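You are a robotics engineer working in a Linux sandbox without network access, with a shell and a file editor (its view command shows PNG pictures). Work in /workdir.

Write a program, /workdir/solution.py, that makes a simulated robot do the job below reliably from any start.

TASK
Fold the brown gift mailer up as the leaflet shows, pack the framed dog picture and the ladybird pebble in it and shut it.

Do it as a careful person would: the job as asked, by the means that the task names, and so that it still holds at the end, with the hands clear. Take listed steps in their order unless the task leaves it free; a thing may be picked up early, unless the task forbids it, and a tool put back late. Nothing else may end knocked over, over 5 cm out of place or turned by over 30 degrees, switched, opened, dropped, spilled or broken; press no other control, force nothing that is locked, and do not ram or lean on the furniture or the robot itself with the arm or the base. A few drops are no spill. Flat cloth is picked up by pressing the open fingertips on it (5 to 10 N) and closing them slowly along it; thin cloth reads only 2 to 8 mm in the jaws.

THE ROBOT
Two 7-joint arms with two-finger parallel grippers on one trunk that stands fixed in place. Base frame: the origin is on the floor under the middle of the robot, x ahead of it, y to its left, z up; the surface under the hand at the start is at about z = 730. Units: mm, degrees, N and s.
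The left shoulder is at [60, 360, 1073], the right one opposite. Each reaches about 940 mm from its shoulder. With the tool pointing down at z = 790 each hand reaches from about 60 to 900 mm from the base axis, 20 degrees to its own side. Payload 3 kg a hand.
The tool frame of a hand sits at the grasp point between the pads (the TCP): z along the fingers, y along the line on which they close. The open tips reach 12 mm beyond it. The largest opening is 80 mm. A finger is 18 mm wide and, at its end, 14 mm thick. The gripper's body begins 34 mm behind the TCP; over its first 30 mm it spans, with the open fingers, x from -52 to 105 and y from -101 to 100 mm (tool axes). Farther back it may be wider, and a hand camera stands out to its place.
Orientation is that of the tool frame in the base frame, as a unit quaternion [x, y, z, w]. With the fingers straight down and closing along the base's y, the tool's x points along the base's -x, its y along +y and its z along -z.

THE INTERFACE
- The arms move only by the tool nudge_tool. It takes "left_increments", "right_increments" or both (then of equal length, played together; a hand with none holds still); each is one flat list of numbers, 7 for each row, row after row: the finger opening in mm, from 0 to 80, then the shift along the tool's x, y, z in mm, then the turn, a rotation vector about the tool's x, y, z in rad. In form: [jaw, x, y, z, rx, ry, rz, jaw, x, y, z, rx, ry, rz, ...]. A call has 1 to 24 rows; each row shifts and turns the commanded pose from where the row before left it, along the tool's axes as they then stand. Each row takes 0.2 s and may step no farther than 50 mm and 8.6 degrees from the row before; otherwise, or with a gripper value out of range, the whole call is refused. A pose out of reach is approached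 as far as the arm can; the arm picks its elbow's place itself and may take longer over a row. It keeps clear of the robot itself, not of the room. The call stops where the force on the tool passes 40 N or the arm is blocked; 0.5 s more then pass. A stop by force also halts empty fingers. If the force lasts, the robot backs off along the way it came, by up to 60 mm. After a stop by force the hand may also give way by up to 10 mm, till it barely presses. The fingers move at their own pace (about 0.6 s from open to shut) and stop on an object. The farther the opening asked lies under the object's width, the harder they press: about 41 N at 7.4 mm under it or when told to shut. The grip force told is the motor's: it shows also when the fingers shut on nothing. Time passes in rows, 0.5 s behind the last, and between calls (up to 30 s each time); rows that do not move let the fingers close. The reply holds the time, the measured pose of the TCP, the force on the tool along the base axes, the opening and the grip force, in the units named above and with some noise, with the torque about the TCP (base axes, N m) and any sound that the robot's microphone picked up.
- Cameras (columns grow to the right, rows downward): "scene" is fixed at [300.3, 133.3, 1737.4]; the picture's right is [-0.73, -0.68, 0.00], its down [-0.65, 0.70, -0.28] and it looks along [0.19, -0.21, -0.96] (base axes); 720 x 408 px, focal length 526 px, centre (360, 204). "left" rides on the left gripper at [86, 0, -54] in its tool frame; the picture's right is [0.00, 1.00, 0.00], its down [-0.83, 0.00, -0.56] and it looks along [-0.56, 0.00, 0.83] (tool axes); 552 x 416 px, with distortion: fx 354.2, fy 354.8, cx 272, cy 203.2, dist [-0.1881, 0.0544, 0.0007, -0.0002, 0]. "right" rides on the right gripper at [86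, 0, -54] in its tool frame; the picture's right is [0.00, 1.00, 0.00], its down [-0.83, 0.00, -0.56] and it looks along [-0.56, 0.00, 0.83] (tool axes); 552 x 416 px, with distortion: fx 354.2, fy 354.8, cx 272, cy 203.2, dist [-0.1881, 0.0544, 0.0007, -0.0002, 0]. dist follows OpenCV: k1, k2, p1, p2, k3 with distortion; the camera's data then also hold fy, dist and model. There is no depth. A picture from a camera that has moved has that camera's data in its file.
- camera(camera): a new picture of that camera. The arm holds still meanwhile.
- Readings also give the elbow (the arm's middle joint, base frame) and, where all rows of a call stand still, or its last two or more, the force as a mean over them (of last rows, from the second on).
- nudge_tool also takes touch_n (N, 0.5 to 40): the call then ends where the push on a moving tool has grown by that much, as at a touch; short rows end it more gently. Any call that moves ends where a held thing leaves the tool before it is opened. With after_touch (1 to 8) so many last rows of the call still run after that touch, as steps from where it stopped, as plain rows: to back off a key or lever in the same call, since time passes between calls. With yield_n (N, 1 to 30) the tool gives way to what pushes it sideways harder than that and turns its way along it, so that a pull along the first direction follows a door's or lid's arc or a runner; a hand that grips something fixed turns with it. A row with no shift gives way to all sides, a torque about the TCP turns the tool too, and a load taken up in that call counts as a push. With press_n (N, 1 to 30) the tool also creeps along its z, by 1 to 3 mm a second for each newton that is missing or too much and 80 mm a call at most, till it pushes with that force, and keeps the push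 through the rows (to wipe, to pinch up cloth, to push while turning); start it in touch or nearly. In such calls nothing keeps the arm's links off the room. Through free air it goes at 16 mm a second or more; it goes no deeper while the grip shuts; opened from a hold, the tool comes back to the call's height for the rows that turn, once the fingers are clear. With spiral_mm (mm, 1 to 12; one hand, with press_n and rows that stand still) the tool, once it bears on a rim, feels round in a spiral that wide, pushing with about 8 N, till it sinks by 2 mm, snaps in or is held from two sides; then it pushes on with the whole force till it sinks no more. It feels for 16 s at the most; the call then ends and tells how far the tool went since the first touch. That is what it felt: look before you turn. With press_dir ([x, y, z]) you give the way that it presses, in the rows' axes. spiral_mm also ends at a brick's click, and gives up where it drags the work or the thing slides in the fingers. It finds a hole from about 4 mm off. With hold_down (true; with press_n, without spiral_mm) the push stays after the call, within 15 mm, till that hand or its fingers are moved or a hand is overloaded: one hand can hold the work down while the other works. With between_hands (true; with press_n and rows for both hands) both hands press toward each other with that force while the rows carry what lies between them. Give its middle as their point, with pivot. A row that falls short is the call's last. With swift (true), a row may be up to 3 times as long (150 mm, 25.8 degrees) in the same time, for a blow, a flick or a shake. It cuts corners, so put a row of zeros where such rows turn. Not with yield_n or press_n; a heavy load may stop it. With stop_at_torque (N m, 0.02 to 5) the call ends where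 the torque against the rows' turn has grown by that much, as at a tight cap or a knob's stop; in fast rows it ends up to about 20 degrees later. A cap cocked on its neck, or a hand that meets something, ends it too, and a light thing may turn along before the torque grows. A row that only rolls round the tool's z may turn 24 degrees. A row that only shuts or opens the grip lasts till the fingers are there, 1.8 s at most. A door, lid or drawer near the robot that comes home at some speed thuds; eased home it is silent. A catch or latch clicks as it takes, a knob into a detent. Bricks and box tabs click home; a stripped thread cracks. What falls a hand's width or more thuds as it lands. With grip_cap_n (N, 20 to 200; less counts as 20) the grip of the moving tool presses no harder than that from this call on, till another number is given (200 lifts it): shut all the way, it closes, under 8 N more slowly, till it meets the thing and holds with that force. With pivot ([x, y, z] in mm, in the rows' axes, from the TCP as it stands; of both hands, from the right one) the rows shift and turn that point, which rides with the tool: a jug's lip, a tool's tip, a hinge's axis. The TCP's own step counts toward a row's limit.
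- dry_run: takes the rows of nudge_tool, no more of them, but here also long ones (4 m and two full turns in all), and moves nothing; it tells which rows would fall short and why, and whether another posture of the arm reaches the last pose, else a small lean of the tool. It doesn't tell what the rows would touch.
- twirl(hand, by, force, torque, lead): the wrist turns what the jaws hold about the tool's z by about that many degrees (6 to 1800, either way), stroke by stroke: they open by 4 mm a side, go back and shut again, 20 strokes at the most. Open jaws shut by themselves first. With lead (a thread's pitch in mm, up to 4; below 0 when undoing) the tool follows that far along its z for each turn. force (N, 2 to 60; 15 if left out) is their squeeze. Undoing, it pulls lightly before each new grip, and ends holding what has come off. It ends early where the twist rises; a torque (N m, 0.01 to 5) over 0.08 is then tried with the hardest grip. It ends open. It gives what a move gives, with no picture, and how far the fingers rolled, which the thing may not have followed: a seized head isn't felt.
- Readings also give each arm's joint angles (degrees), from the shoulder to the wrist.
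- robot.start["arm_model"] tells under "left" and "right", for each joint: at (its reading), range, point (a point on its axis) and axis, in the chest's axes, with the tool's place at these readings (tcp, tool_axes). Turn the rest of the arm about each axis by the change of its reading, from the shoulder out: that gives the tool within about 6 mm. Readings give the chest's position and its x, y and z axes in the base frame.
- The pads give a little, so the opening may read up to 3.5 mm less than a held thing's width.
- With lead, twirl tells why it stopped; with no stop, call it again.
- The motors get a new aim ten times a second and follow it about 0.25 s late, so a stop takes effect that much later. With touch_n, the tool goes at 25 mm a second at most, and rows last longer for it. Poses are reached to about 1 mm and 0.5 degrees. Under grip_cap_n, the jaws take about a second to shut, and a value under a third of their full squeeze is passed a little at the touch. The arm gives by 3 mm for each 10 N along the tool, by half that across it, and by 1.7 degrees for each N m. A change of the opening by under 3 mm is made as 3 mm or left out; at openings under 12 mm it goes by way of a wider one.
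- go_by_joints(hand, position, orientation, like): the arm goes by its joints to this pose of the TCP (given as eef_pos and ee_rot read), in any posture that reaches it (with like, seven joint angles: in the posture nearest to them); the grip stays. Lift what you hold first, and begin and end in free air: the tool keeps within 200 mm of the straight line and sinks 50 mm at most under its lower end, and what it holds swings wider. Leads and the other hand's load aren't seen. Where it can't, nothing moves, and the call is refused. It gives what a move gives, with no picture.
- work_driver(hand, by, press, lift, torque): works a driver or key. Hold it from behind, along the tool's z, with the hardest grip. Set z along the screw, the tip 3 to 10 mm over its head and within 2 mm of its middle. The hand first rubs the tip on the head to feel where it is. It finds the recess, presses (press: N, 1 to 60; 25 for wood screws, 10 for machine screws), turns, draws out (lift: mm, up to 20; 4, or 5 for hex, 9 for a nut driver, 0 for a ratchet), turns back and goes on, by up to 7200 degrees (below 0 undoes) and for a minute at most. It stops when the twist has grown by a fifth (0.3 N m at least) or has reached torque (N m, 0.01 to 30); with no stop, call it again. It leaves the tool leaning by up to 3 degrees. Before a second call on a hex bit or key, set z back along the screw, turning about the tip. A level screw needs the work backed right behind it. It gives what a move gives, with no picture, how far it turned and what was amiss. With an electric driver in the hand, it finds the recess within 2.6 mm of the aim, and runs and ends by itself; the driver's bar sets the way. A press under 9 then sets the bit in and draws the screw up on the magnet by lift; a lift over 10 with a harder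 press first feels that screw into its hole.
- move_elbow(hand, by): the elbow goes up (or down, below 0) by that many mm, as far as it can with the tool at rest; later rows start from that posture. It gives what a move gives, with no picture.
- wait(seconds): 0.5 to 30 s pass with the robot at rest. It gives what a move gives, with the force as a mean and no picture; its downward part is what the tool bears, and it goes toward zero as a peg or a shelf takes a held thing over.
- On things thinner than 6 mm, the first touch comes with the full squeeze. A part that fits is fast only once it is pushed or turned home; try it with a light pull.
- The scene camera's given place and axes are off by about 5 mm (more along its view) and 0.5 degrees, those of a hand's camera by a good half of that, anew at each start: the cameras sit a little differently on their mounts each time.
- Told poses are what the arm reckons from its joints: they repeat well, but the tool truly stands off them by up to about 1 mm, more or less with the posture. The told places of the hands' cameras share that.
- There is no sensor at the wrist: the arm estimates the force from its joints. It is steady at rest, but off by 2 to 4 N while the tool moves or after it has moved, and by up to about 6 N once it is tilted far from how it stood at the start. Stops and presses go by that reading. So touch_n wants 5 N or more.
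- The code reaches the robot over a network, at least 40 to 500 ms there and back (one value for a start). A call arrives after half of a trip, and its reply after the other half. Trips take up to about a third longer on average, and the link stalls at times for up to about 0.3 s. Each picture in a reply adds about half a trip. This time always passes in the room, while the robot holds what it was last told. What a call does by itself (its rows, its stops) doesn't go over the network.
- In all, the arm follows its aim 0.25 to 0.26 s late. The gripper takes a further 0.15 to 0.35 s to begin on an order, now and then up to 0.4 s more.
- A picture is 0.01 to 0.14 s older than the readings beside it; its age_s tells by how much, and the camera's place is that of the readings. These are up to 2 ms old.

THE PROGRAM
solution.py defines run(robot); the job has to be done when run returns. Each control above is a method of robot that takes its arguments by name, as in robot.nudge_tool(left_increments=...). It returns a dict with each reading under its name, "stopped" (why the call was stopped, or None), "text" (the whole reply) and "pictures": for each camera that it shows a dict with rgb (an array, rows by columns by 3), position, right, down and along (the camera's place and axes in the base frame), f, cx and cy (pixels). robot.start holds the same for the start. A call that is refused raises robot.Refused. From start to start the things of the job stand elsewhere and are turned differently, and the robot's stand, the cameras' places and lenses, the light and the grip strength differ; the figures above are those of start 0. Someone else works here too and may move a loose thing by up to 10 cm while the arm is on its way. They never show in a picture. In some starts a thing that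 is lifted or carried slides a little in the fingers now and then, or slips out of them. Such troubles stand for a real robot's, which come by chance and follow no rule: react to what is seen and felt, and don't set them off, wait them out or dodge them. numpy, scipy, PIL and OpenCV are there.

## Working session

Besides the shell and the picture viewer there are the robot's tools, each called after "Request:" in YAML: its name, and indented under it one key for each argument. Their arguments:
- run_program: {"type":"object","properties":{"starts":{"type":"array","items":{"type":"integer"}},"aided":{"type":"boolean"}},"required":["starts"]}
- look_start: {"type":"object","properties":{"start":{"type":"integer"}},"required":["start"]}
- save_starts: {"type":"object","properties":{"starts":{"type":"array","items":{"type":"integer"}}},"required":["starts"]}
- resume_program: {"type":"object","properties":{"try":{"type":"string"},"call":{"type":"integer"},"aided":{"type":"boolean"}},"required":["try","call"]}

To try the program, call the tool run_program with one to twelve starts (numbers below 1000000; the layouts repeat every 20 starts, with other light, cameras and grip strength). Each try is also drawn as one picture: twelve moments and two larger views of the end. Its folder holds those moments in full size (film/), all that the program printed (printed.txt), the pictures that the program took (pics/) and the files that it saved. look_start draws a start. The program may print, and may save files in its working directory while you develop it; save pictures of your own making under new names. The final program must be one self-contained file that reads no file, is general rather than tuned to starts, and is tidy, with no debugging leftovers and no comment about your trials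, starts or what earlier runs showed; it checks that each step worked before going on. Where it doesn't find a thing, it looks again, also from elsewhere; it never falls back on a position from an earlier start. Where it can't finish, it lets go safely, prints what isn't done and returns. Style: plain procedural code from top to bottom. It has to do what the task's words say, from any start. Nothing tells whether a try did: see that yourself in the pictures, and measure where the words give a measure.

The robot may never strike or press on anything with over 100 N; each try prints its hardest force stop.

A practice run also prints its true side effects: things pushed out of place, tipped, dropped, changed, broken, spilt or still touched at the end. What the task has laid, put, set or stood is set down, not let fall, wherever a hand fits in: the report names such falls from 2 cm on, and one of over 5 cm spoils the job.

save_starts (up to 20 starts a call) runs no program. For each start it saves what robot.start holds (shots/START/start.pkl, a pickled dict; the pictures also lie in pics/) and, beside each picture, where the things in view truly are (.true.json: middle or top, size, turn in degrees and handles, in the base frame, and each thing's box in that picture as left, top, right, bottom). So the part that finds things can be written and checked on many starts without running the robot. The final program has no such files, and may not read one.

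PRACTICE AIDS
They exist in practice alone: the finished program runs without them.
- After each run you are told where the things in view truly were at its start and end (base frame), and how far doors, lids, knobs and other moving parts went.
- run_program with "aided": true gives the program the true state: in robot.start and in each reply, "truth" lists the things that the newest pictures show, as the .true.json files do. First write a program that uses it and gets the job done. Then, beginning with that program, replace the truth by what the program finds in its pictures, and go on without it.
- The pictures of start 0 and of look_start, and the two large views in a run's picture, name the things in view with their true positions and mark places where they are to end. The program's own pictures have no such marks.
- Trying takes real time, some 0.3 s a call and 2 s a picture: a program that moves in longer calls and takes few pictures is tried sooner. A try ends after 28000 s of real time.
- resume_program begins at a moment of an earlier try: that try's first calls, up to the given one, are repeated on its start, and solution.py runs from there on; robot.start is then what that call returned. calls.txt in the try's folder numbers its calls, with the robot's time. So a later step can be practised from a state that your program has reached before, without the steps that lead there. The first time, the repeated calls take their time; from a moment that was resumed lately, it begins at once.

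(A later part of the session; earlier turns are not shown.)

View /workdir/tmp/m.png

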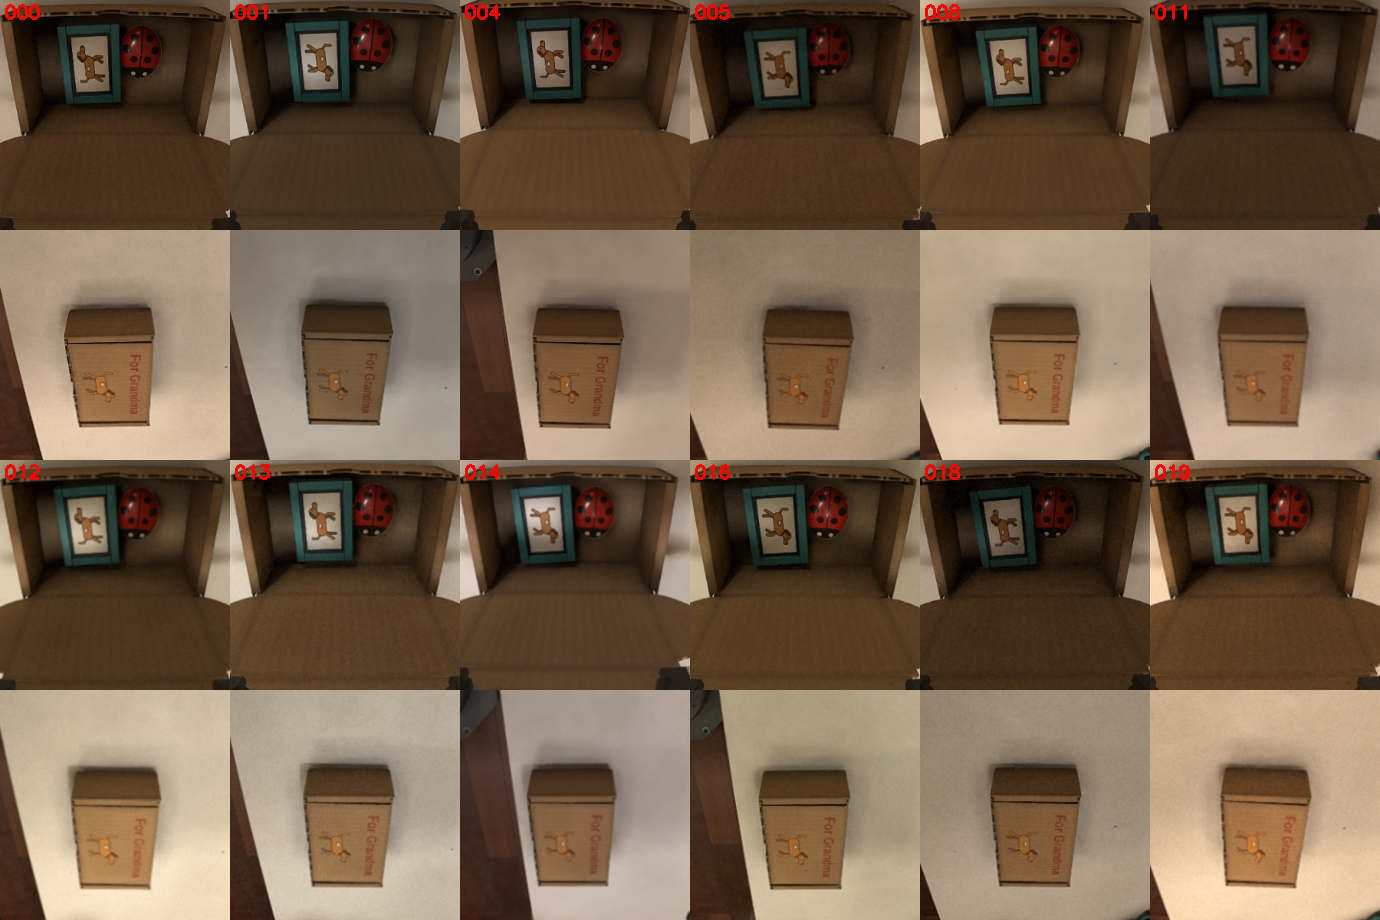

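```bash
cd /workdir && cmp solution.py dev/old/v12/solution_087.py && echo identical && python3 -m py_compile solution.py && wc -l solution.py && grep -nE "open\(|truth|pickle|imwrite|np\.save|np\.load" solution.py | head
```

```text
identical
1385 solution.py
```

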